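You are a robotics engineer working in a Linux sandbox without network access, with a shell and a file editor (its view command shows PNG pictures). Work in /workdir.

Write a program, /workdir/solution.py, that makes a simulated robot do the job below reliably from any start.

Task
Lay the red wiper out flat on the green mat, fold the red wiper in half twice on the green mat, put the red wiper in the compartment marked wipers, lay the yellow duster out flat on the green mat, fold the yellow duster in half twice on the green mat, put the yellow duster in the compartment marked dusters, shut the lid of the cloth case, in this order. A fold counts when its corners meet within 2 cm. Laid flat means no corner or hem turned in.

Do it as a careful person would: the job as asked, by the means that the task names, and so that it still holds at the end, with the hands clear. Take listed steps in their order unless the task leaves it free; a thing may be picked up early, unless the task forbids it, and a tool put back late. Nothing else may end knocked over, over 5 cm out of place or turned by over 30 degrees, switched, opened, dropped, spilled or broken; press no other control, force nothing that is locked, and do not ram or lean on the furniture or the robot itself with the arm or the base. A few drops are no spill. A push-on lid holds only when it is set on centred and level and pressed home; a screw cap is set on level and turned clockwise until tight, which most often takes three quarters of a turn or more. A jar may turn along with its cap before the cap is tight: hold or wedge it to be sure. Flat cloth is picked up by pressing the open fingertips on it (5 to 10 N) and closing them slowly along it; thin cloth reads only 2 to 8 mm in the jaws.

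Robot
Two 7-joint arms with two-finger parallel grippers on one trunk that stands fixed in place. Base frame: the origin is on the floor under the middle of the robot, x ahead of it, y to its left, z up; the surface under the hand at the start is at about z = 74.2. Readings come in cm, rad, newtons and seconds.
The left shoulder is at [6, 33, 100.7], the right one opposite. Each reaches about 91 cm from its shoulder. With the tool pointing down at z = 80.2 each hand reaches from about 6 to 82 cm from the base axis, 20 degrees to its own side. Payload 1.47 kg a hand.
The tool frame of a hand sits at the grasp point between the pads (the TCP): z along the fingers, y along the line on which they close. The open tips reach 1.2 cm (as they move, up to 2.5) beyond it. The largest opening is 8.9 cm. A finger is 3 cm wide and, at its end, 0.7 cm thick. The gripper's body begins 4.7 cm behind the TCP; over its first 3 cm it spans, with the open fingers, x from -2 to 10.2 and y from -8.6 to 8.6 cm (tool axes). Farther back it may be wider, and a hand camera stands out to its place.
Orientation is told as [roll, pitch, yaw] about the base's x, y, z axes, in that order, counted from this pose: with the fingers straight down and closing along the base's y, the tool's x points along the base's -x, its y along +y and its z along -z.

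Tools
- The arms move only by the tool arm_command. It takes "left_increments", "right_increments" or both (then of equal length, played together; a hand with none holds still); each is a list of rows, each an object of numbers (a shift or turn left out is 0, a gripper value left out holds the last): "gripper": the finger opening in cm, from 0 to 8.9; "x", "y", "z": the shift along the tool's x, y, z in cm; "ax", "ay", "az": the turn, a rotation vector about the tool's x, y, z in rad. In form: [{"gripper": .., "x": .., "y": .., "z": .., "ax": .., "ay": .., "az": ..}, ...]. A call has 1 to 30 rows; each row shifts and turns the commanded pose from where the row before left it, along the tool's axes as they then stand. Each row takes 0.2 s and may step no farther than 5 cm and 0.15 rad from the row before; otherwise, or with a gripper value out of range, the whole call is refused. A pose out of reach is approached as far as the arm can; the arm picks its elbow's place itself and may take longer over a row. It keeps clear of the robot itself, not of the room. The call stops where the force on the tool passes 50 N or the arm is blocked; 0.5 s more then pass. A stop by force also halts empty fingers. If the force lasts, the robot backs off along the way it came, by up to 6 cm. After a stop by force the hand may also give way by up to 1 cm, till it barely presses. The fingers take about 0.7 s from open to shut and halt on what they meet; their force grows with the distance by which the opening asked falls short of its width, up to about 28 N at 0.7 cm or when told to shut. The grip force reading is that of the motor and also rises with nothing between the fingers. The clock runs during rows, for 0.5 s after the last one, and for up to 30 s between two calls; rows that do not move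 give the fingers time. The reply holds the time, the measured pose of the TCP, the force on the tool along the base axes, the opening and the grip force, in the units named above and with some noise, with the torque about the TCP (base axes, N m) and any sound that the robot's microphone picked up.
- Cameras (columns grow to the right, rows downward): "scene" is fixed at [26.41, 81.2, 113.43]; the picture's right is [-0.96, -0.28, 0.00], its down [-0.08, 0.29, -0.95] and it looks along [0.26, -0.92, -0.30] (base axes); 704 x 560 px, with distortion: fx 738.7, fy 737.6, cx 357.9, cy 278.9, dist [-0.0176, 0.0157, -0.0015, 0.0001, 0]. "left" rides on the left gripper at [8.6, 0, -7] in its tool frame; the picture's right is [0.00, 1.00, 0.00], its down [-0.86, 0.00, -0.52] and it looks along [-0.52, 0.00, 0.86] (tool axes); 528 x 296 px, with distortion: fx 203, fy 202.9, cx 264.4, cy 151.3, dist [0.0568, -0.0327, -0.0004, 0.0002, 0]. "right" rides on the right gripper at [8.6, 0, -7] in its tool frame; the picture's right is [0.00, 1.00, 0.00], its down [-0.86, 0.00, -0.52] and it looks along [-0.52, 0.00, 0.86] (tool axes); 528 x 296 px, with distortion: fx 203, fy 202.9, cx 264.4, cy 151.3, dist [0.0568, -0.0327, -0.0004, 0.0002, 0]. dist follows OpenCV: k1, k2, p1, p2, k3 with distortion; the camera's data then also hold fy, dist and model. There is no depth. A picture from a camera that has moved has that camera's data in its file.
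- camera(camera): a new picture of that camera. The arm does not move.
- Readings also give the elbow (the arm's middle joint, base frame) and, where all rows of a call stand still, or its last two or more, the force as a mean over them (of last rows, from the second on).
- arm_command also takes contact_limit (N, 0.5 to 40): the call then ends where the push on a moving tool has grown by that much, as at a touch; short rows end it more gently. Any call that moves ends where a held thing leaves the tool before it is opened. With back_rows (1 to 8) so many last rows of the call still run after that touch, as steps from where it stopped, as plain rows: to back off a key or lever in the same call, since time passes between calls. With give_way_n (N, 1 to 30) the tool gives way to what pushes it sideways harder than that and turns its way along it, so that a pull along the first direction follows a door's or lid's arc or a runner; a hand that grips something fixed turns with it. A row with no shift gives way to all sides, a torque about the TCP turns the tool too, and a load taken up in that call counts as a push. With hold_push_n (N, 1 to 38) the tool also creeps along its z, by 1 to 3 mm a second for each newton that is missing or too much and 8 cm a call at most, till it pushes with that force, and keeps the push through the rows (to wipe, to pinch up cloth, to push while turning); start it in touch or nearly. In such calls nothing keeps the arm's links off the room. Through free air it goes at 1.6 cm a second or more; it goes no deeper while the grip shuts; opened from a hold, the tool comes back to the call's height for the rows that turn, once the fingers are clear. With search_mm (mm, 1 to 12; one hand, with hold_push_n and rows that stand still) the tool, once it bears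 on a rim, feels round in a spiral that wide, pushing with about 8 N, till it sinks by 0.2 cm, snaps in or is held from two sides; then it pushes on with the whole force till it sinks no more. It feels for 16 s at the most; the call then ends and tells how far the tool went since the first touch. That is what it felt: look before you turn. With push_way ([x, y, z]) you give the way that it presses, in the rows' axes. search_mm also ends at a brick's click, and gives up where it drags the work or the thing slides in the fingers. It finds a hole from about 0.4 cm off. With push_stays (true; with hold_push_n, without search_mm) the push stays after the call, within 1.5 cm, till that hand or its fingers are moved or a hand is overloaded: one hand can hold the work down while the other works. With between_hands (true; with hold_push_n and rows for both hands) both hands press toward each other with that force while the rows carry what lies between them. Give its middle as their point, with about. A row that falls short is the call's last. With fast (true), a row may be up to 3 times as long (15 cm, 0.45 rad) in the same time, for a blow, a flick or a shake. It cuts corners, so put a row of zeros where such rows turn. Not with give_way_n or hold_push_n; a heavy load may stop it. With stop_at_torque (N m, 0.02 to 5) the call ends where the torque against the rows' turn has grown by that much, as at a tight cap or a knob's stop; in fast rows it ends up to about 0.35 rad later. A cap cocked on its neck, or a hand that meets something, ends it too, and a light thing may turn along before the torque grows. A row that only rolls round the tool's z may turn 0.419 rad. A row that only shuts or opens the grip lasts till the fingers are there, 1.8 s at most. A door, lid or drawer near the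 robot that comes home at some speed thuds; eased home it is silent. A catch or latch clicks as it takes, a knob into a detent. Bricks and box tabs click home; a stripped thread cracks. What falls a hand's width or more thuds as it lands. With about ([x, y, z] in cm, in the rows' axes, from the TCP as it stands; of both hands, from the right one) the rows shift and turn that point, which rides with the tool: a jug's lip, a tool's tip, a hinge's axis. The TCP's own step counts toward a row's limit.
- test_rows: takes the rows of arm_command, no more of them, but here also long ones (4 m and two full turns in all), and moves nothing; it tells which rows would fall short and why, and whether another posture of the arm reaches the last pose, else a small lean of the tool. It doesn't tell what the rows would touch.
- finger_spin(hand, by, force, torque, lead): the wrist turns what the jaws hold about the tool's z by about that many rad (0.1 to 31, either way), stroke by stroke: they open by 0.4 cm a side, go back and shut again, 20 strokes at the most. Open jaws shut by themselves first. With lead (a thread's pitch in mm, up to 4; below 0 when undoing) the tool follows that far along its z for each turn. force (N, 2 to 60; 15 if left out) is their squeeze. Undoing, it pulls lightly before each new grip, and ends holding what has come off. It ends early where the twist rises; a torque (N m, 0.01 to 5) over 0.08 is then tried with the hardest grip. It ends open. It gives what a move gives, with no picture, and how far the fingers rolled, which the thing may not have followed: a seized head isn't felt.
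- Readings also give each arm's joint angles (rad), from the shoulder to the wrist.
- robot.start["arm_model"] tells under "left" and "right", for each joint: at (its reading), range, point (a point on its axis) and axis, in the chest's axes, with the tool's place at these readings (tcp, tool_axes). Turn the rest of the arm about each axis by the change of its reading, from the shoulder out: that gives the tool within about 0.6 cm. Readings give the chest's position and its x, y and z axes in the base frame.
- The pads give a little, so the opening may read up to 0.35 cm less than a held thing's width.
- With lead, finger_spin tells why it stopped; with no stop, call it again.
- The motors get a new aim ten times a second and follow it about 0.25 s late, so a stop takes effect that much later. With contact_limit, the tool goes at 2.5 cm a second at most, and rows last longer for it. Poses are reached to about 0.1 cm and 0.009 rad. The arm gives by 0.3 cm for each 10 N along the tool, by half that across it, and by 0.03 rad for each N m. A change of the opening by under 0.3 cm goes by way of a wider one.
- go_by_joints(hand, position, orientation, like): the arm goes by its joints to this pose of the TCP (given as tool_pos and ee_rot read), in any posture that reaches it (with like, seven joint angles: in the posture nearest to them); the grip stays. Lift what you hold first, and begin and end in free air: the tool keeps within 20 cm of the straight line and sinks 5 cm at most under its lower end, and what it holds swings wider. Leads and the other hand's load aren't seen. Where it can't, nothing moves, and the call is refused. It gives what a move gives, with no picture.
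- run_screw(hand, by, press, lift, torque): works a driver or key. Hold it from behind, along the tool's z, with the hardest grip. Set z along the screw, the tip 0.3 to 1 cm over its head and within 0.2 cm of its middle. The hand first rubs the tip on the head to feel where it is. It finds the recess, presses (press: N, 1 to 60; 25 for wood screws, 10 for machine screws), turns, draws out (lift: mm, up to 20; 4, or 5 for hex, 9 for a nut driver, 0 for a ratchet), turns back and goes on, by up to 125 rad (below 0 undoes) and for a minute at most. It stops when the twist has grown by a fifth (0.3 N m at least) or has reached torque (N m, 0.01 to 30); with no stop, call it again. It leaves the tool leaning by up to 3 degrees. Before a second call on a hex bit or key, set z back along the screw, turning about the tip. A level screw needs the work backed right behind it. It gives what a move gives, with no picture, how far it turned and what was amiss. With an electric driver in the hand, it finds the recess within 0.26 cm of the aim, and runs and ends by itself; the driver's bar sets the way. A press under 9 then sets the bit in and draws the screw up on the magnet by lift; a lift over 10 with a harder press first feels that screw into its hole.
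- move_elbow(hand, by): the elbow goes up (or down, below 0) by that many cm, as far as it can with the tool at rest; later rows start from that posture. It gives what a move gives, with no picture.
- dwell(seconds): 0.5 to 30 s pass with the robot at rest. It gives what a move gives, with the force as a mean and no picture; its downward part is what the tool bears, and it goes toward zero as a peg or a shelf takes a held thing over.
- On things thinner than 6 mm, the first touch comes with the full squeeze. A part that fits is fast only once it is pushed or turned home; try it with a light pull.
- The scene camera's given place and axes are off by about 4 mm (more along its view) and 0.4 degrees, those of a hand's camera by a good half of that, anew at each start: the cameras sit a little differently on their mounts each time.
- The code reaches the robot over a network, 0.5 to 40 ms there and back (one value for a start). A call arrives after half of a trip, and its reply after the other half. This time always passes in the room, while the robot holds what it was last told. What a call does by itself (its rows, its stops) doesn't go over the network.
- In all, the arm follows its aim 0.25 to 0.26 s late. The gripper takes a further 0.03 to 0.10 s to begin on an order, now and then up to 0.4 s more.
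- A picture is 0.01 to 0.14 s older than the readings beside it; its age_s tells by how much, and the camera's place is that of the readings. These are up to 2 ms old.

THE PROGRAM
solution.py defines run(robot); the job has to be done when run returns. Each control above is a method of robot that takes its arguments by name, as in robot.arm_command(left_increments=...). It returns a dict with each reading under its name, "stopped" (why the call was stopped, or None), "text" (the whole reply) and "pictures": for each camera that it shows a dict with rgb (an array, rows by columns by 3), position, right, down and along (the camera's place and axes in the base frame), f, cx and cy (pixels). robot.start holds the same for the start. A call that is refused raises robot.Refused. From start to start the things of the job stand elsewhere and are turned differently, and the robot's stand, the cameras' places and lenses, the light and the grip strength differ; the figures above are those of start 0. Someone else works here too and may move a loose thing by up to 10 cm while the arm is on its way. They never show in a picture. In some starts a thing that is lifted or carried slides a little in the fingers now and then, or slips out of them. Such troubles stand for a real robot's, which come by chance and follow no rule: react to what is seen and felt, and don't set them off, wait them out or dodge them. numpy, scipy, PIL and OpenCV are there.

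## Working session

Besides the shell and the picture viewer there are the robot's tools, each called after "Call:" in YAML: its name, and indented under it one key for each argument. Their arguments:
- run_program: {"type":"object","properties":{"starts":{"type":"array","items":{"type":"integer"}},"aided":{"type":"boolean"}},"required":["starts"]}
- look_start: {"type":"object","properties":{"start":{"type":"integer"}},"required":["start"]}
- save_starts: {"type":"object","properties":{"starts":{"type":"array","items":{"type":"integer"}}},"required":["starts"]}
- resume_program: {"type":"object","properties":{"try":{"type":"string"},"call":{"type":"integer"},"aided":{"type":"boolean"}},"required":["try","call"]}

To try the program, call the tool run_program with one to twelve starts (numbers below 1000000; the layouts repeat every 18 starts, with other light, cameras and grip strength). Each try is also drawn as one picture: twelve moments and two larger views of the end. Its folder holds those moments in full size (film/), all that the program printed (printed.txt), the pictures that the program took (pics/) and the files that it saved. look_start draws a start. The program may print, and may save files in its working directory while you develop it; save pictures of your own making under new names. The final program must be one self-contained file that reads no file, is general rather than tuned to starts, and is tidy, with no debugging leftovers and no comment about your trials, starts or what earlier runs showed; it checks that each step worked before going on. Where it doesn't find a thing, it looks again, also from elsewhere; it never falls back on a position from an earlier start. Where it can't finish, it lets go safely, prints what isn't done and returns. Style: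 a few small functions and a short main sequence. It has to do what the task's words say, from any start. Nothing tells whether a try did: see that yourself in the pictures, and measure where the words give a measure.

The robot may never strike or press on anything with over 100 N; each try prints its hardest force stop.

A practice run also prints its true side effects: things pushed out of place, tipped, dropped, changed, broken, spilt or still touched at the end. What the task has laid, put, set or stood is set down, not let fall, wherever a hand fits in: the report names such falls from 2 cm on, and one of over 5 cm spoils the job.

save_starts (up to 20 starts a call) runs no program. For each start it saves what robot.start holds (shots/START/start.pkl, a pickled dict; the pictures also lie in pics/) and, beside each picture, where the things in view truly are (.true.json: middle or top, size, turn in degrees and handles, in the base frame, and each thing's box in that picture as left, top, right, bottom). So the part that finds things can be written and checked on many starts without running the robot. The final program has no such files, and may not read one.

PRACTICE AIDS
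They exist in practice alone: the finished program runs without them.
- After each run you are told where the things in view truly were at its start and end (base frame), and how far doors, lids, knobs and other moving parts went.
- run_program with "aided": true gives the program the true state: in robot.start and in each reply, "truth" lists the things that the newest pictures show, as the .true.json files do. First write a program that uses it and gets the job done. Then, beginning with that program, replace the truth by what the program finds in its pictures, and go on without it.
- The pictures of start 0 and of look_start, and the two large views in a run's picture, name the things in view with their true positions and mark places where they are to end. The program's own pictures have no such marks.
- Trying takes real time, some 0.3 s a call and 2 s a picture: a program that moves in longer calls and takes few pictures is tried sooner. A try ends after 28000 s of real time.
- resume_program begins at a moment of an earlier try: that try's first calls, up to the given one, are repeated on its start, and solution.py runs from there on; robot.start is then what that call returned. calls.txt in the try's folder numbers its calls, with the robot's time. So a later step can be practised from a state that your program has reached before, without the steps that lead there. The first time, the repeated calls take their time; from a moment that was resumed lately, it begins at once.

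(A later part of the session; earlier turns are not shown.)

View /workdir/dev/m.png

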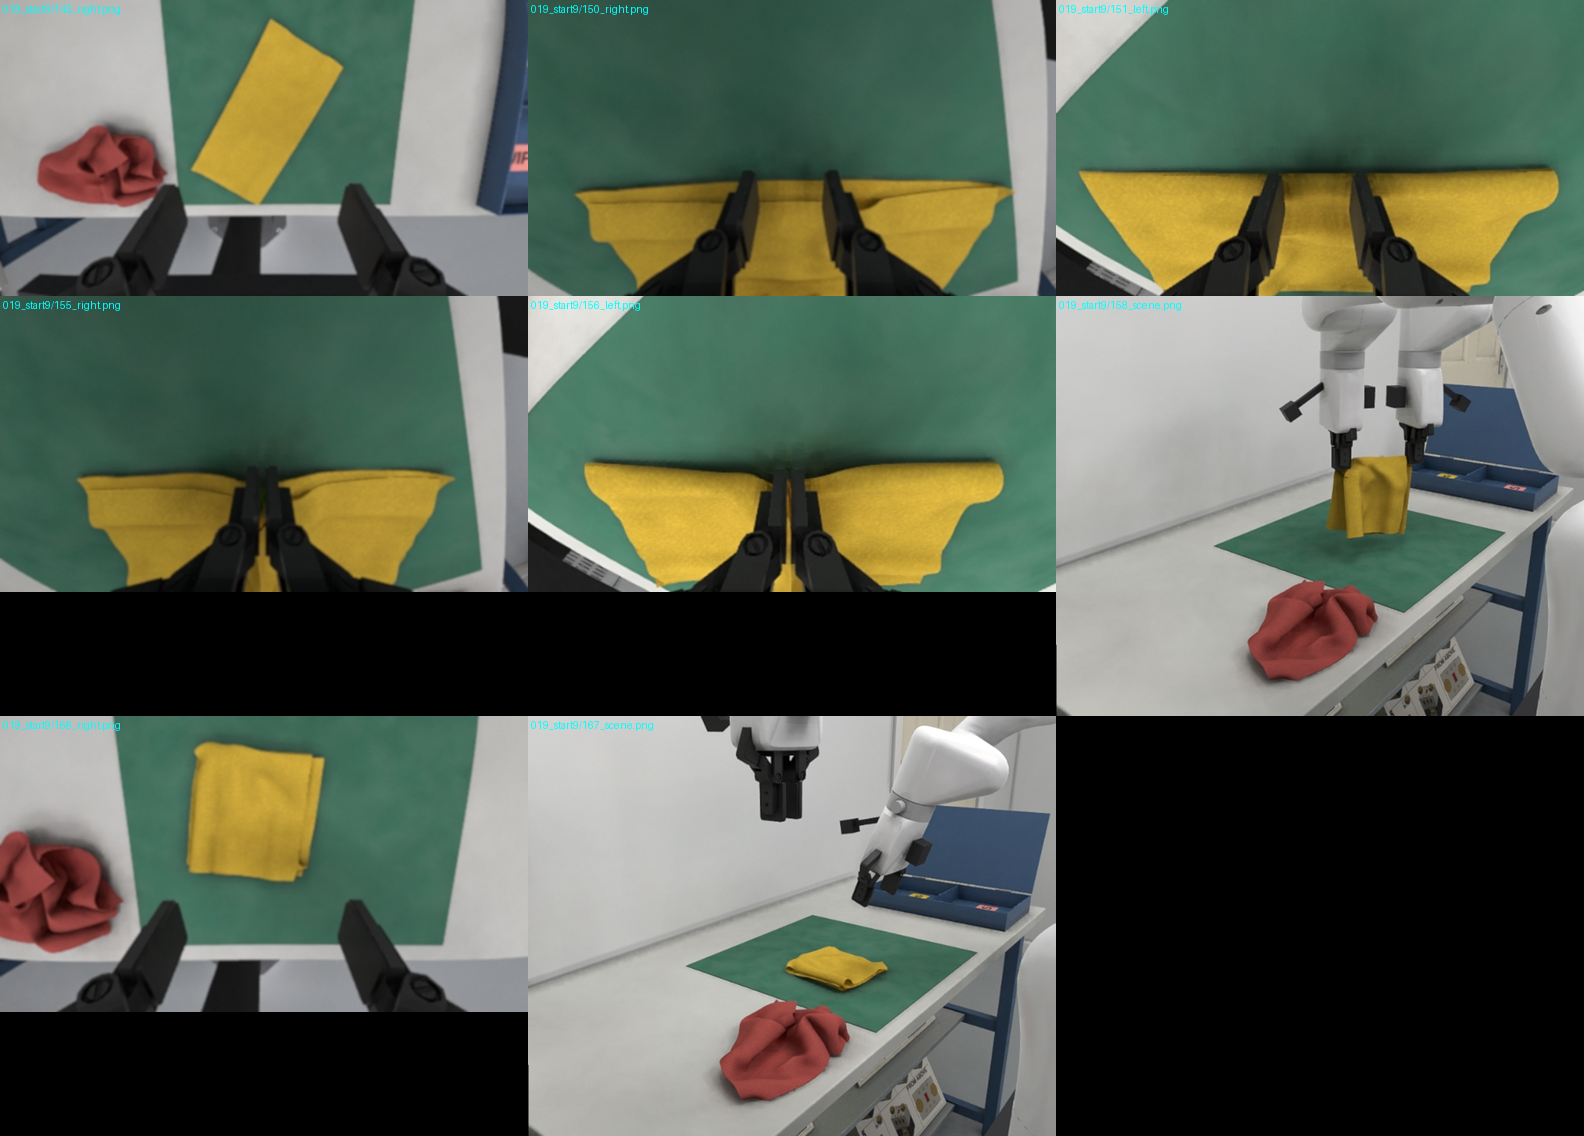

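```bash
cd /workdir; ls dev; wc -l dev/*.py
```

```text
b.sh
base.py
close.py
dbg.py
e1.py
e10.py
e11.py
e12.py
e13.py
e14.py
e15.py
e16.py
e2.py
e3.py
e4.py
e5.py
e6.py
e7.py
e8.py
e9.py
kin.py
lab.py
last.py
load.py
m.png
m1.png
mont.py
p1_core.py
p2_case.py
p3_cloth.py
setup.py
sheet.py
sheet0.png
sheet1.png
sheet2.png
show.sh
sum.sh
t2.py
t3.py
t_case.py
tops.py
truths.py
v0.py
v1.py
zoom.py
   61 dev/base.py
   15 dev/close.py
   23 dev/dbg.py
   19 dev/e1.py
   19 dev/e10.py
   11 dev/e11.py
   24 dev/e12.py
   17 dev/e13.py
   17 dev/e14.py
   28 dev/e15.py
   21 dev/e16.py
   23 dev/e2.py
   37 dev/e3.py
   47 dev/e4.py
   21 dev/e5.py
   60 dev/e6.py
   81 dev/e7.py
   77 dev/e8.py
  132 dev/e9.py
   16 dev/kin.py
   53 dev/lab.py
   13 dev/last.py
   11 dev/load.py
   15 dev/mont.py
  216 dev/p1_core.py
  111 dev/p2_case.py
  227 dev/p3_cloth.py
   18 dev/setup.py
   10 dev/sheet.py
    7 dev/t2.py
    9 dev/t3.py
   10 dev/t_case.py
   18 dev/tops.py
   10 dev/truths.py
   23 dev/v0.py
   12 dev/v1.py
   11 dev/zoom.py
 1523 total
```

```bash
cd /workdir; cat dev/p1_core.py dev/p2_case.py
```

```text
from collections import namedtuple

import cv2
import numpy as np
from scipy.ndimage import gaussian_filter1d, minimum_filter1d
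from scipy.optimize import minimize
from scipy.spatial.transform import Rotation
from scipy.stats import theilslopes

HANDS = ("left", "right")
SHOULDER = {"left": np.array([6.0, 33.0, 100.7]), "right": np.array([6.0, -33.0, 100.7])}
LEAST_TURN = {"left": -0.2, "right": 0.3}   # where each wrist's full circle begins, from the arm's own direction
TOOL_DOWN = np.diag([-1.0, 1.0, -1.0])
TABLE = 74.2          # height of the work surface
TIP = 2.5             # the shut fingertips reach this far beyond the TCP
CLEAR = TABLE + 34    # TCP height that clears the open lid
CELL = 0.2            # size of a cell of the table maps
ORIGIN = np.array([10.0, -95.0])
MAP_SHAPE = (500, 880)

Corner = namedtuple("Corner", "point inward angle")
Grasp = namedtuple("Grasp", "pose side")   # side: the sign of the tool's y that points out of the cloth


class Trouble(Exception):
    """A step could not be done."""


# ---------------------------------------------------------------- geometry

def unit(v):
    return np.asarray(v, float) / max(np.linalg.norm(v), 1e-9)


def cross(a, b):
    return a[..., 0] * b[..., 1] - a[..., 1] * b[..., 0]


def way(angle):
    return np.array([np.cos(angle), np.sin(angle)])


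def bearing(v):
    return float(np.arctan2(v[1], v[0]))


def wrapped(angle):
    return (angle + np.pi) % (2 * np.pi) - np.pi


def pose(xy, z, heading, lean=(0.0, 0.0)):
    """A hand's pose: the TCP, the way its camera faces, and the way (and angle) its fingers lean."""
    return np.array([xy[0], xy[1], z, heading, lean[0], lean[1]], float)


def axes(p):
    return (Rotation.from_rotvec([p[5], -p[4], 0]) * Rotation.from_euler("z", p[3])).as_matrix() @ TOOL_DOWN


def outward(hand, xy):
    return unit(np.asarray(xy)[:2] - SHOULDER[hand][:2])


def turnable(hand, xy, heading):
    """The same heading, counted so that it lies within the wrist's range."""
    least = bearing(outward(hand, xy)) + LEAST_TURN[hand]
    return least + (heading - least) % (2 * np.pi)


def stretch(hand, p):
    """Distance from the shoulder to the wrist; the arm spans 64.8 cm."""
    along, to_shoulder = axes(p)[:, 2], SHOULDER[hand] - p[:3]
    wrist = p[:3] - 24.7 * along + 7.6 * unit(to_shoulder - along * (to_shoulder @ along))
    return np.linalg.norm(wrist - SHOULDER[hand])


def within_reach(hand, p, limit=62.5):
    """The pose, leaning away from the shoulder as little as the arm's length demands."""
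    p = p.copy()
    for _ in range(40):
        if stretch(hand, p) <= limit:
            break
        p[4:] += 0.025 * outward(hand, p)
    return p


# ---------------------------------------------------------------- seeing

def to_cells(xy):
    return (np.asarray(xy) - ORIGIN) / CELL


def from_cells(cells):
    return np.asarray(cells) * CELL + ORIGIN


class View:
    """One picture, sorted into colours, with the geometry of its camera."""

    def __init__(self, picture):
        self.camera = picture
        rgb = cv2.GaussianBlur(np.asarray(picture["rgb"], np.float32), (3, 3), 0.6) + 4
        self.rgb = rgb
        warm, cool = np.log(rgb[..., 0] / rgb[..., 1]), np.log(rgb[..., 2] / rgb[..., 1])
        pale = (np.hypot(warm, cool) < 0.22) & (rgb.min(-1) > 110)
        if pale.sum() > 2000:
            warm, cool = warm - np.median(warm[pale]), cool - np.median(cool[pale])
        self.colour = {"red": (warm > 0.27) & (cool > -0.45) & (warm > -1.2 * cool),
                       "yellow": (cool < -0.6) & (warm > -0.25) & (warm < 0.5),
                       "green": (warm < -0.25) & (cool > -0.5) & (cool < -0.03),
                       "blue": (cool - warm > 0.18) & (cool > 0) & (warm < 0) & (rgb[..., 0] < 105),
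                       "pale": (np.hypot(warm, cool) < 0.15) & (rgb.min(-1) > 80)}
        fingers = (rgb.max(-1) < 95) & (np.hypot(warm, cool) < 0.13)
        fingers = cv2.morphologyEx(fingers.astype(np.uint8), cv2.MORPH_OPEN, np.ones((5, 5)))
        _, parts = cv2.connectedComponents(fingers)
        fingers = np.isin(parts, parts[-3][parts[-3] > 0])
        self.clear = cv2.dilate(fingers.astype(np.uint8), np.ones((9, 9))) == 0

    def pixels(self, points):
        """Where points show in the picture, and whether the lens takes them in at all."""
        c = self.camera
        d = np.asarray(points, np.float32) - np.float32(c["position"])
        depth = np.maximum(d @ np.float32(c["along"]), 0.01)
        x, y = d @ np.float32(c["right"]) / depth, d @ np.float32(c["down"]) / depth
        k1, k2, p1, p2, k3 = map(float, c["dist"])
        r2 = np.minimum(x * x + y * y, 2.4)
        bend = 1 + r2 * (k1 + r2 * (k2 + r2 * k3))
        u = c["f"] * (x * bend + 2 * p1 * x * y + p2 * (r2 + 2 * x * x)) + c["cx"]
        v = c["fy"] * (y * bend + p1 * (r2 + 2 * y * y) + 2 * p2 * x * y) + c["cy"]
        return np.stack([u, v], -1).astype(np.float32), r2 < 2.4

    def sample(self, image, points):
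        """An image of this camera, read off at a grid of points in the room."""
        uv, seen = self.pixels(points)
        uv[~seen] = -9
        return cv2.remap(np.float32(image), uv, None, cv2.INTER_LINEAR)

    def from_above(self, image, z=TABLE):
        """An image of this camera, laid on the level plane at height z as a table map."""
        return self.sample(image, np.dstack([from_cells(np.moveaxis(np.indices(MAP_SHAPE), 0, -1)), np.full(MAP_SHAPE, z)]))


def largest_patch(mask):
    count, parts, stats, _ = cv2.connectedComponentsWithStats(mask.astype(np.uint8))
    return parts == 1 + np.argmax(stats[1:, cv2.CC_STAT_AREA]) if count > 1 else mask


# ---------------------------------------------------------------- moving

class Rig:
    """The two arms, moved through poses given in the base frame."""

    def __init__(self, robot):
        self.robot = robot
        self.state = robot.start

    def where(self, hand):
        place = np.array(self.state[hand + "_tool_pos"], float)
        frame = Rotation.from_euler("xyz", self.state[hand + "_ee_rot"]).as_matrix() @ TOOL_DOWN
        lean = unit(frame[:2, 2]) * np.arccos(np.clip(-frame[2, 2], -1, 1))
        upright = Rotation.from_rotvec([-lean[1], lean[0], 0]).as_matrix() @ frame
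        roll = self.state[hand + "_joint angles"][6] * (1 if hand == "left" else -1)
        rough = bearing(outward(hand, place)) + np.pi + roll
        return pose(place, place[2], rough + wrapped(bearing(-upright[:2, 0]) - rough), lean)

    def opening(self, hand):
        return self.state[hand + "_gripper_width"]

    def command(self, rows, **options):
        self.state = self.robot.arm_command(**{h + "_increments": r for h, r in rows.items()}, **options)
        return self.state["stopped"]

    def move(self, paths, speed=23.0, grip=None, **options):
        """Moves the hands together through their lists of poses; tells whether they arrived."""
        knots = {h: np.vstack([self.where(h), path]) for h, path in paths.items()}
        legs = np.abs(np.diff(np.stack(list(knots.values())), axis=1))
        beats = np.maximum(np.linalg.norm(legs[..., :3], axis=-1) / (0.2 * speed),
                           (legs[..., 3] + np.linalg.norm(legs[..., 4:], axis=-1)) / 0.145).max(0)
        clock = np.concatenate([[0], np.cumsum(np.maximum(np.ceil(beats - 1e-6), 1))])
        rows = {}
        for hand, knot in knots.items():
            track = np.stack([np.interp(np.arange(clock[-1] + 1), clock, k) for k in knot.T], 1)
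            rows[hand] = [row_between(a, b, grip) for a, b in zip(track, track[1:])]
        for first in range(0, int(clock[-1]), 30):
            if self.command({h: r[first:first + 30] for h, r in rows.items()}, **options):
                return False
        return all(np.linalg.norm(self.where(h)[:3] - k[-1, :3]) < 1.2
                   and abs(self.where(h)[3] - k[-1, 3]) < 0.2 for h, k in knots.items())

    def grip(self, hands, opening, **options):
        self.command({h: [{"gripper": opening}] for h in hands}, **options)

    def travel(self, goals, height=CLEAR, grip=None):
        """Moves empty hands up to a height, across, and down to their goals."""
        paths = {}
        for hand, goal in goals.items():
            here, there = self.where(hand), goal.copy()
            here[2], there[2] = max(here[2], height), max(goal[2], height)
            paths[hand] = [within_reach(hand, here), within_reach(hand, there), goal]
        return self.move(paths, grip=grip)

    def look(self, hand):
        return View(self.robot.camera(camera=hand)["pictures"][hand])

    def look_down(self, hand, xy, distance, heading=np.pi, height=CLEAR):
        """Brings the hand's camera over a spot of the table and takes a picture."""
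        goal = pose(xy + 5.7 * way(heading), TABLE + distance - 9.5, turnable(hand, xy, heading), -0.35 * way(heading))
        self.travel({hand: within_reach(hand, goal)}, height, grip=8.9)
        return self.look(hand)


def row_between(a, b, grip):
    frame = axes(a)
    step = [*(frame.T @ (b[:3] - a[:3])), *Rotation.from_matrix(frame.T @ axes(b)).as_rotvec()]
    row = dict(zip(("x", "y", "z", "ax", "ay", "az"), map(float, step)))
    return row if grip is None else {**row, "gripper": grip}


# ---------------------------------------------------------------- the case

CASE_HALF = np.array([9.7, 19.2])   # half its depth (front to hinge) and half its length
CASE_HEIGHT = 4.5
HINGE = np.array([9.9, 4.7])        # from the middle of the foot: backward, up
LID = 20.4
LID_OPEN = np.radians(110)


def on_case(case, points):
    """Points (toward the hinge, along it, up) of a case at (x, y, turn), in the base frame."""
    points = np.asarray(points, float)
    back, side = way(case[2]), way(case[2] + np.pi / 2)
    return np.concatenate([case[:2] + points[..., :1] * back + points[..., 1:2] * side,
                           TABLE - 0.1 + points[..., 2:]], -1)


def on_lid(angle, out, side):
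    return np.array([HINGE[0] - out * np.cos(angle), side, HINGE[1] + out * np.sin(angle)])


def case_faces(angle):
    """The outlines of the case's foot, walls and lid, in its own frame."""
    ring = np.array([[-1, -1], [-1, 1], [1, 1], [1, -1]]) * CASE_HALF
    faces = [[[*p, 0] for p in ring]]
    faces += [[[*a, 0], [*b, 0], [*b, CASE_HEIGHT], [*a, CASE_HEIGHT]] for a, b in zip(ring, np.roll(ring, 1, 0))]
    faces += [[on_lid(angle, out, side * CASE_HALF[1]) for out, side in ((0, -1), (0, 1), (LID, 1), (LID, -1))]]
    faces = np.array(faces, float)
    share = np.linspace(0, 1, 6, endpoint=False)[:, None]
    return (faces[:, :, None] * (1 - share) + np.roll(faces, -1, 1)[:, :, None] * share).reshape(len(faces), -1, 3)


def case_evidence(view):
    """+1 where the picture shows the case or what lies in it, -1 where it shows something else."""
    blue = cv2.morphologyEx(view.colour["blue"].astype(np.uint8), cv2.MORPH_OPEN, np.ones((3, 3)))
    outlines, _ = cv2.findContours(blue, cv2.RETR_EXTERNAL, cv2.CHAIN_APPROX_SIMPLE)
    solid = cv2.drawContours(np.zeros_like(blue), outlines, -1, 1, -1) > 0
    other = view.colour["pale"] | view.colour["green"]
    return (np.where(solid, 1, np.where(other, -1, 0)) * view.clear).astype(np.float32)


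def case_match(case, views, evidence, angle=LID_OPEN):
    """How well a case standing there agrees with the pictures; 1 at best."""
    faces = on_case(case, case_faces(angle))
    agreed = total = 0.0
    for view, signs in zip(views, evidence):
        drawn = np.zeros(signs.shape, np.uint8)
        for outline in view.pixels(faces)[0]:
            cv2.fillPoly(drawn, [np.int32(np.clip(outline, -2000, 2000) * 16)], 255, cv2.LINE_AA, 4)
        agreed += cv2.sumElems(drawn * signs)[0] / 255
        total += cv2.sumElems(drawn * np.abs(signs))[0] / 255
    return agreed, total


def rough_cases(views, evidence):
    """The few best places for the case, from a coarse search of the whole table."""
    body = [[a, b, 2.0] for a in (-8, 0, 8) for b in (-17, -8, 0, 8, 17)]
    lid = [on_lid(LID_OPEN, out, b) for out in (9, 18) for b in (-17, -8, 0, 8, 17)]
    spots = np.array(body + lid)
    maps = {z: sum(v.from_above(e, TABLE + z) for v, e in zip(views, evidence)) for z in set(spots[:, 2])}
    places = np.stack(np.meshgrid(np.arange(34, 86, 1.5), np.arange(-70, 30, 1.5)), -1).reshape(-1, 2)
    found = []
    for turn in np.radians(np.arange(0, 360, 10)):
        offsets = on_case(np.array([0, 0, turn]), spots)[:, :2]
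        score = sum(maps[z][tuple(np.int32(to_cells(places + d)).T)] for d, z in zip(offsets, spots[:, 2]))
        found.append((score.max(), np.array([*places[score.argmax()], turn])))
    return [case for _, case in sorted(found, key=lambda f: -f[0])[:5]]


def fit_case(views, guess=None):
    """The case's (x, y, turn), and the share of its outline's area that the pictures bear out."""
    evidence = [case_evidence(v) for v in views]
    guesses = rough_cases(views, evidence) if guess is None else [guess]
    case = max(guesses, key=lambda c: case_match(c, views, evidence)[0])
    for size in (3.0, 0.8):
        simplex = case + np.vstack([np.zeros(3), np.diag([size, size, size / 20])])
        case = minimize(lambda c: -case_match(c, views, evidence)[0], case, method="Nelder-Mead",
                        options={"initial_simplex": simplex, "xatol": 0.03, "fatol": 5}).x
    agreed, total = case_match(case, views, evidence)
    return case, agreed / max(total, 3000)


def find_mat(views):
    """The middle and the half sizes of the green mat."""
    green = sum(v.from_above(v.colour["green"]) for v in views) > 0.6
    green = cv2.morphologyEx(green.astype(np.uint8), cv2.MORPH_OPEN, np.ones((7, 7)))
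    points = from_cells(np.argwhere(green))
    if len(points) * CELL ** 2 < 300:
        return None
    low, high = np.percentile(points, 0.1, axis=0), np.percentile(points, 99.9, axis=0)
    return (low + high) / 2, (high - low) / 2


def carry_case(rig, case, goal, by_way_of):
    """Lifts the case a little by its divider, turns it over a free spot and sets it down at the goal."""
    spots = [c[:2] + 2.0 * way(c[2]) for c in (case, goal)]
    first, last = (turnable("right", spot, c[2]) for spot, c in zip(spots, (case, goal)))
    low, high = TABLE + 4.4, TABLE + 5.7
    path = [within_reach("right", p, 63.5) for p in (
        pose(spots[0], TABLE + 10, first), pose(spots[0], low, first), pose(spots[0], high, first),
        pose(by_way_of, high, first), pose(by_way_of, high, last), pose(spots[1], high, last),
        pose(spots[1], low - 0.2, last), pose(spots[1], TABLE + 12, last))]
    rig.travel({"right": path[0]}, grip=2.6)
    rig.move({"right": path[1:2]}, speed=10)
    rig.grip(["right"], 0)
    rig.move({"right": path[2:6]}, speed=15)
    rig.move({"right": path[6:7]}, speed=4)
    rig.grip(["right"], 2.0)
    rig.move({"right": path[7:]})
```

```bash
cd /workdir; cat dev/p3_cloth.py dev/dbg.py dev/setup.py dev/b.sh
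```

```text
# ---------------------------------------------------------------- cloth: seeing

SIDE = 29.7


class Outline:
    """The outline of a cloth on the table, seen from above."""

    STEP = 0.25

    def __init__(self, view, colour, least_y):
        cover = view.from_above(view.colour[colour], TABLE + 0.3) > 0.5
        cover[:, :int(to_cells([0, least_y])[1])] = False
        self.cover = largest_patch(cv2.morphologyEx(cover.astype(np.uint8), cv2.MORPH_OPEN, np.ones((3, 3))) > 0)
        self.area = self.cover.sum() * CELL ** 2
        self.whole = False
        if self.area < 40:
            return
        hidden = view.from_above(view.clear, TABLE + 0.3) < 0.5
        self.whole = not (hidden & (cv2.dilate(self.cover.astype(np.uint8), np.ones((3, 3))) > 0)).any()
        edge = max(cv2.findContours(self.cover.astype(np.uint8), cv2.RETR_EXTERNAL, cv2.CHAIN_APPROX_NONE)[0], key=len)
        edge = gaussian_filter1d(from_cells(edge[:, 0, ::-1]), 1.0, axis=0, mode="wrap")
        run = np.concatenate([[0], np.cumsum(np.linalg.norm(np.diff(edge, axis=0), axis=1))])
        self.edge = np.stack([np.interp(np.arange(0, run[-1], self.STEP), run, e) for e in edge.T], 1)
        self.middle = from_cells(np.argwhere(self.cover).mean(0))

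    def corners(self, arm=4.0, widest=2.65):
        """The places where the outline juts out: (point, direction into the cloth, angle)."""
        k = int(arm / self.STEP)
        before, after = np.roll(self.edge, k, 0) - self.edge, np.roll(self.edge, -k, 0) - self.edge
        sense = np.sign(cross(self.edge, np.roll(self.edge, -1, 0)).sum())
        angle = np.arctan2(sense * cross(after, before), (after * before).sum(1)) % (2 * np.pi)
        sharpest = (angle == minimum_filter1d(angle, k + 1, mode="wrap")) & (angle < widest)
        return [Corner(self.edge[i], way(bearing(after[i]) + sense * angle[i] / 2), angle[i]) for i in np.flatnonzero(sharpest)]

    def straying(self, a, b):
        """How far the cloth stands out beyond the line from a to b, and how far its edge falls short of it."""
        along = unit(b - a)
        out = cross(along, self.edge - a) * -np.sign(cross(along, self.middle - a))
        slot = np.int32(((self.edge - a) @ along) // 2)
        short = [-out[slot == s].max() for s in range(int(np.linalg.norm(b - a) // 2)) if (slot == s).any()]
        return out.max(), np.mean(np.maximum(short, 0))

    def box(self):
        """The corners of the smallest rectangle round the cloth."""
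        return np.array(cv2.boxPoints(cv2.minAreaRect(np.float32(self.edge))), float)

    def frame(self):
        """Where the corners would be if the middle parts of the four sides ran on straight."""
        box, lines = self.box(), []
        for a, b in zip(box, np.roll(box, -1, 0)):
            share, off = (self.edge - a) @ (b - a) / ((b - a) @ (b - a)), np.abs(cross(unit(b - a), self.edge - a))
            near = self.edge[(abs(share - 0.5) < 0.3) & (off < 4)]
            fit = cv2.fitLine(np.float32(near if len(near) > 5 else [a, b]), cv2.DIST_HUBER, 0, 0.01, 0.01).ravel()
            lines.append((fit[2:], fit[:2]))
        return np.array([p + u * cross(q - p, v) / cross(u, v) for (p, u), (q, v) in zip(lines, np.roll(lines, 1, 0))], float)

    def covers(self, points):
        return self.cover[tuple(np.moveaxis(np.int32(np.clip(to_cells(points) + 0.5, 0, np.array(MAP_SHAPE) - 1)), -1, 0))]

    def seat(self, tip, inward, opening):
        """The spot nearest to a tip where both open fingertips, closing inward, stand on the cloth."""
        turn = np.array([inward, [-inward[1], inward[0]]])
        spots = tip + np.stack(np.meshgrid(np.arange(0, 8, 0.2), np.arange(-5, 5, 0.2)), -1).reshape(-1, 2) @ turn
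        sole = np.array([[opening / 2 + out, side] for out in (0.4, 1.2) for side in np.linspace(-1.5, 1.5, 7)])
        shares = [self.covers(spots[:, None] + sign * sole @ turn).mean(1) for sign in (1, -1)]
        return spots[np.argmin(np.linalg.norm(spots - tip, axis=1) + 50 * np.maximum(0.8 - np.minimum(*shares), 0))]

    def sides(self):
        return np.sort(np.linalg.norm(np.diff(self.box()[:3], axis=0), axis=1))


def corners_ahead(views, colour, origin, ahead, height):
    """The two corners of the cloth that lies on the mat ahead of a point, left one first; None if not seen."""
    across = np.array([-ahead[1], ahead[0]])
    s, t = np.arange(0, 20, 0.1), np.arange(-22, 22, 0.1)
    points = np.dstack([origin + s[:, None, None] * ahead + t[:, None] * across, np.full((len(s), len(t)), TABLE + height)])
    cover = largest_patch(np.any([v.sample(v.colour[colour], points) > 0.5 for v in views], 0))
    if cover.sum() < 2000:
        return None
    front = np.where(cover, s[:, None], 0).max(0)
    level = np.median(front[front > 0])
    band = cover[(s > level - 3.5) & (s < level - 1.5)].mean(0) > 0.5
    if level < 3 or band.sum() < 80:
        return None
    ends = t[band][[-1, 0]]
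    inner = (t > ends[1] + 1.5) & (t < ends[0] - 1.5)
    line = theilslopes(front[inner][::4], t[inner][::4], method="joint")
    return origin + (line[1] + line[0] * ends)[:, None] * ahead + ends[:, None] * across


# ---------------------------------------------------------------- cloth: handling

PINCH_Z = TABLE + TIP + 0.3
PINCH = 4.0


def clearance(left, right):
    """The gap between the two arms with their hands and cameras, seen from above."""
    share = np.linspace(0, 1, 25)[:, None]
    parts = []
    for hand, p in zip(HANDS, (left, right)):
        arm = SHOULDER[hand][:2] + share * (p[:2] - SHOULDER[hand][:2])
        body = p[:2] + np.array([[-9, 0], [-5, 0], [0, 5], [0, -5]]) @ [way(p[3]), way(p[3] + np.pi / 2)]
        parts.append((np.vstack([arm, body]), np.r_[np.full(len(arm), 6.0), np.full(len(body), 3.5)]))
    (a, ra), (b, rb) = parts
    return (np.linalg.norm(a[:, None] - b, axis=-1) - ra[:, None] - rb).min()


def grasps(hand, xy, inward):
    """The poses in which a hand can pinch at a spot with its jaws along a direction."""
    found = []
    for turn in (np.pi / 2, -np.pi / 2):
        p = pose(xy, PINCH_Z, turnable(hand, xy, bearing(inward) + turn))
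        if ease(hand, p) < 2.8 and 22 < stretch(hand, p) < 65.5:
            found.append(Grasp(p, np.sign(turn)))
    return found


def ease(hand, p):
    """How far the wrist is from the middle of its range."""
    return abs(p[3] - bearing(outward(hand, p)) - np.pi)


def best_pair(lefts, rights):
    """The most comfortable pair of grasps for the two hands, and its cost."""
    pairs = [(max(0, 6 - gap) ** 2 / 8 + 0.15 * (ease("left", a.pose) + ease("right", b.pose)), {"left": a, "right": b})
             for a in lefts for b in rights for gap in [clearance(a.pose, b.pose)] if gap > 1.5 and a.pose[1] > b.pose[1] - 12]
    return min(pairs, key=lambda p: p[0], default=(np.inf, None))


def tips(opening):
    """How far the fingertips reach beyond the TCP."""
    return 5.5 * np.cos(np.arcsin(opening / 11 - 0.149)) - 3.0


def stroke(rig, grasps, first, last, force, pinned=1.0):
    """Moves the outer fingertips along the cloth, pressing, while the inner ones stay where they are."""
    widths = np.linspace(first, last, int(abs(last - first) / 0.4) + 1)
    rows = {h: [{}, {}] + [{"gripper": float(b), "y": float(pinned * g.side * (b - a) / 2), "z": float(tips(a) - tips(b))}
                           for a, b in zip(widths, widths[1:])] for h, g in grasps.items()}
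    rig.command(rows, hold_push_n=force)


def rise(rig, hands, by, **options):
    return rig.move({h: [within_reach(h, rig.where(h) + [0, 0, by, 0, 0, 0], 63.8)] for h in hands}, **options)


def pinch(rig, grasps, opening=PINCH, force=7.0, height=TABLE + 14):
    """Presses the open fingertips on the cloth and shuts them; tells whether every hand holds cloth."""
    goals = {h: within_reach(h, g.pose, 63.8) for h, g in grasps.items()}
    if not rig.travel({h: p + [0, 0, 6, 0, 0, 0] for h, p in goals.items()}, height, grip=opening):
        log('travel short')
        return False
    rig.move({h: [p] for h, p in goals.items()}, speed=15)
    stroke(rig, grasps, opening, 0, force)
    rise(rig, grasps, 2.5, speed=5, grip=0)
    log('  grip', [(rig.opening(h), rig.state[h + '_grip_force']) for h in goals])
    return holding(rig, goals)


def holding(rig, hands):
    return all(0.1 < rig.opening(h) < 2.5 for h in hands)


def let_go(rig, hands, opening=PINCH):
    rig.grip(hands, opening)
    rise(rig, hands, 8)


def smooth_off(rig, grasps, opening=PINCH + 2.0, force=4.0):
    """Opens the fingers while they press on the cloth, which draws the pinched ridge flat again."""
    stroke(rig, grasps, 0.2, opening, force)
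    rise(rig, grasps, 8)


def carry(rig, paths, speed=20.0, **options):
    """Moves hands that hold cloth; tells whether they arrived and still hold it."""
    paths = {h: [within_reach(h, p) for p in path] for h, path in paths.items()}
    return rig.move(paths, speed, grip=0, **options) and holding(rig, paths)


def drag_out(rig, hand, end, direction, heading, length=40.0):
    """Lifts the held cloth till it hangs free and draws it out over the table, up to the end point."""
    here, top, low = rig.where(hand), TABLE + TIP + length, TABLE + TIP + 1.5
    start = end - (length - 2) * direction
    path = [pose(here, TABLE + 28, here[3]), pose(start, top, heading)]
    path += [pose(start + (end - start) * s, top + (low - top) * s, heading) for s in (0.25, 0.5, 0.75, 1)]
    return carry(rig, {hand: path})


def draw(rig, base, ahead, stages, speed=18.0):
    """Moves the hands along a direction through (distance from their base poses, height of the fingertips)."""
    return carry(rig, {h: [pose(p[:2] + d * ahead, TABLE + TIP + z, p[3]) for d, z in stages] for h, p in base.items()}, speed)


def set_down(rig, grasps, base, ahead, layers=0.0):
    """Lands the held hem with its lip swept forward, and strokes it flat."""
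    if not draw(rig, base, ahead, [(BACK, 2.3 + layers), (0, 0.25 + layers)], speed=5):
        return False
    smooth_off(rig, grasps)
    return True


def lay_out(rig, grasps, centre, sense, most):
    """Lifts the cloth by both hands, pulls it taut and lays it down round a centre, drawing it along x."""
    here = {h: rig.where(h) for h in HANDS}
    gap = (here["left"] - here["right"])[:2]
    first, span, turn = here["right"][:2] + gap / 2, np.linalg.norm(gap), wrapped(np.pi / 2 - bearing(gap))
    ahead = np.array([sense, 0.0])

    def both(stages):
        return {h: [pose(xy + side * width / 2 * way(bearing(gap) + turn * s), TABLE + TIP + z,
                         np.clip(here[h][3] + turn * s, *(bearing(outward(h, xy + [0, side * width / 2])) + np.pi + np.array([-2.8, 2.8]))))
                    for xy, z, s, width in stages] for h, side in zip(HANDS, (1, -1))}

    start = centre - 19 * ahead
    up = [(first, 14, 0, span)] + [(first + (start - first) * s, 14 + 18 * min(1, 2 * s), s, span) for s in (0.33, 0.67, 1)]
    if not carry(rig, both(up)):
        return False
    carry(rig, both([(start, 32, 1, max(span, most))]), speed=2.5, contact_limit=2.5)
    taut = np.linalg.norm((rig.where("left") - rig.where("right"))[:3])
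    log('  span', span, '->', taut)
    base = {h: p[0] for h, p in both([(centre + 9.5 * ahead, 0, 1, taut - 0.5)]).items()}
    return draw(rig, base, ahead, [(-27, 25.5), (-17, 16.5), (-7, 8), (BACK, 2.3)]) and set_down(rig, grasps, base, ahead)


import os, time, pickle
START = int(os.getcwd().split('start')[-1].split('_')[0]) if 'start' in os.getcwd() else -1
def log(*a):
    with open('log.txt', 'a') as f:
        print(*[np.round(x, 2).tolist() if isinstance(x, (np.ndarray, float, np.floating)) else x for x in a], file=f)
class Spy:
    def __init__(self, robot):
        self.r = robot; self.start = robot.start; self.Refused = robot.Refused; self.n = 0; self.truth = {}; self.note(robot.start); self.t0=time.time()
    def note(self, r):
        for t in r.get('truth') or []: self.truth[t['name']] = t
    def __getattr__(self, name):
        def call(**kw):
            r = getattr(self.r, name)(**kw); self.n += 1; self.note(r)
            if name == 'camera':
                import glob
                log(f'#{self.n} pic', sorted(glob.glob('pics/*.png'))[-1:])
            elif 'time_s' in r:
                hs = [h for h in HANDS if h + '_increments' in kw or kw.get('hand') == h] or HANDS
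                log(f"#{self.n} t={r['time_s']} real={time.time()-self.t0:.0f}", *[f"{h[0]}:{r[h+'_tool_pos']} f={r[h+'_ft_force']} w={r[h+'_gripper_width']} j7={r[h+'_joint angles'][6]}" for h in hs], str(r['stopped'] or '')[:110], *[l for l in r['text'].split('\n') if 'sound' in l or 'short' in l or 'heard' in l])
            return r
        return call
def rest(hand, mat):
    xy = np.array([min(mat[0] - 8, 40), (mat[1] + 40 if hand == 'left' else min(mat[1] - 38, -48))])
    return pose(xy, CLEAR + 2, turnable(hand, xy, np.pi))

def setup(robot):
    robot = Spy(robot); rig = Rig(robot)
    views = [View(robot.start['pictures'][h]) for h in HANDS]
    rig.travel({'left': rest('left', [50, 0])})
    for y in (-5, -35):
        views.append(rig.look_down('right', np.array([64., y]), 54))
    case, q = fit_case(views)
    mat, half = find_mat(views)
    log('case', case, q, 'mat', mat, half)
    park = np.array([*(mat + [-2, -47]), -np.pi/2])
    carry_case(rig, case, park, mat + [0, -35])
    rig.travel({'right': rest('right', mat)})
    return robot, rig, mat

#!/bin/bash
cd /workdir; cat dev/p1_core.py dev/p2_case.py dev/p3_cloth.py dev/dbg.py "$@" > solution.py; python3 -c "import ast;ast.parse(open('solution.py').read())"
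```

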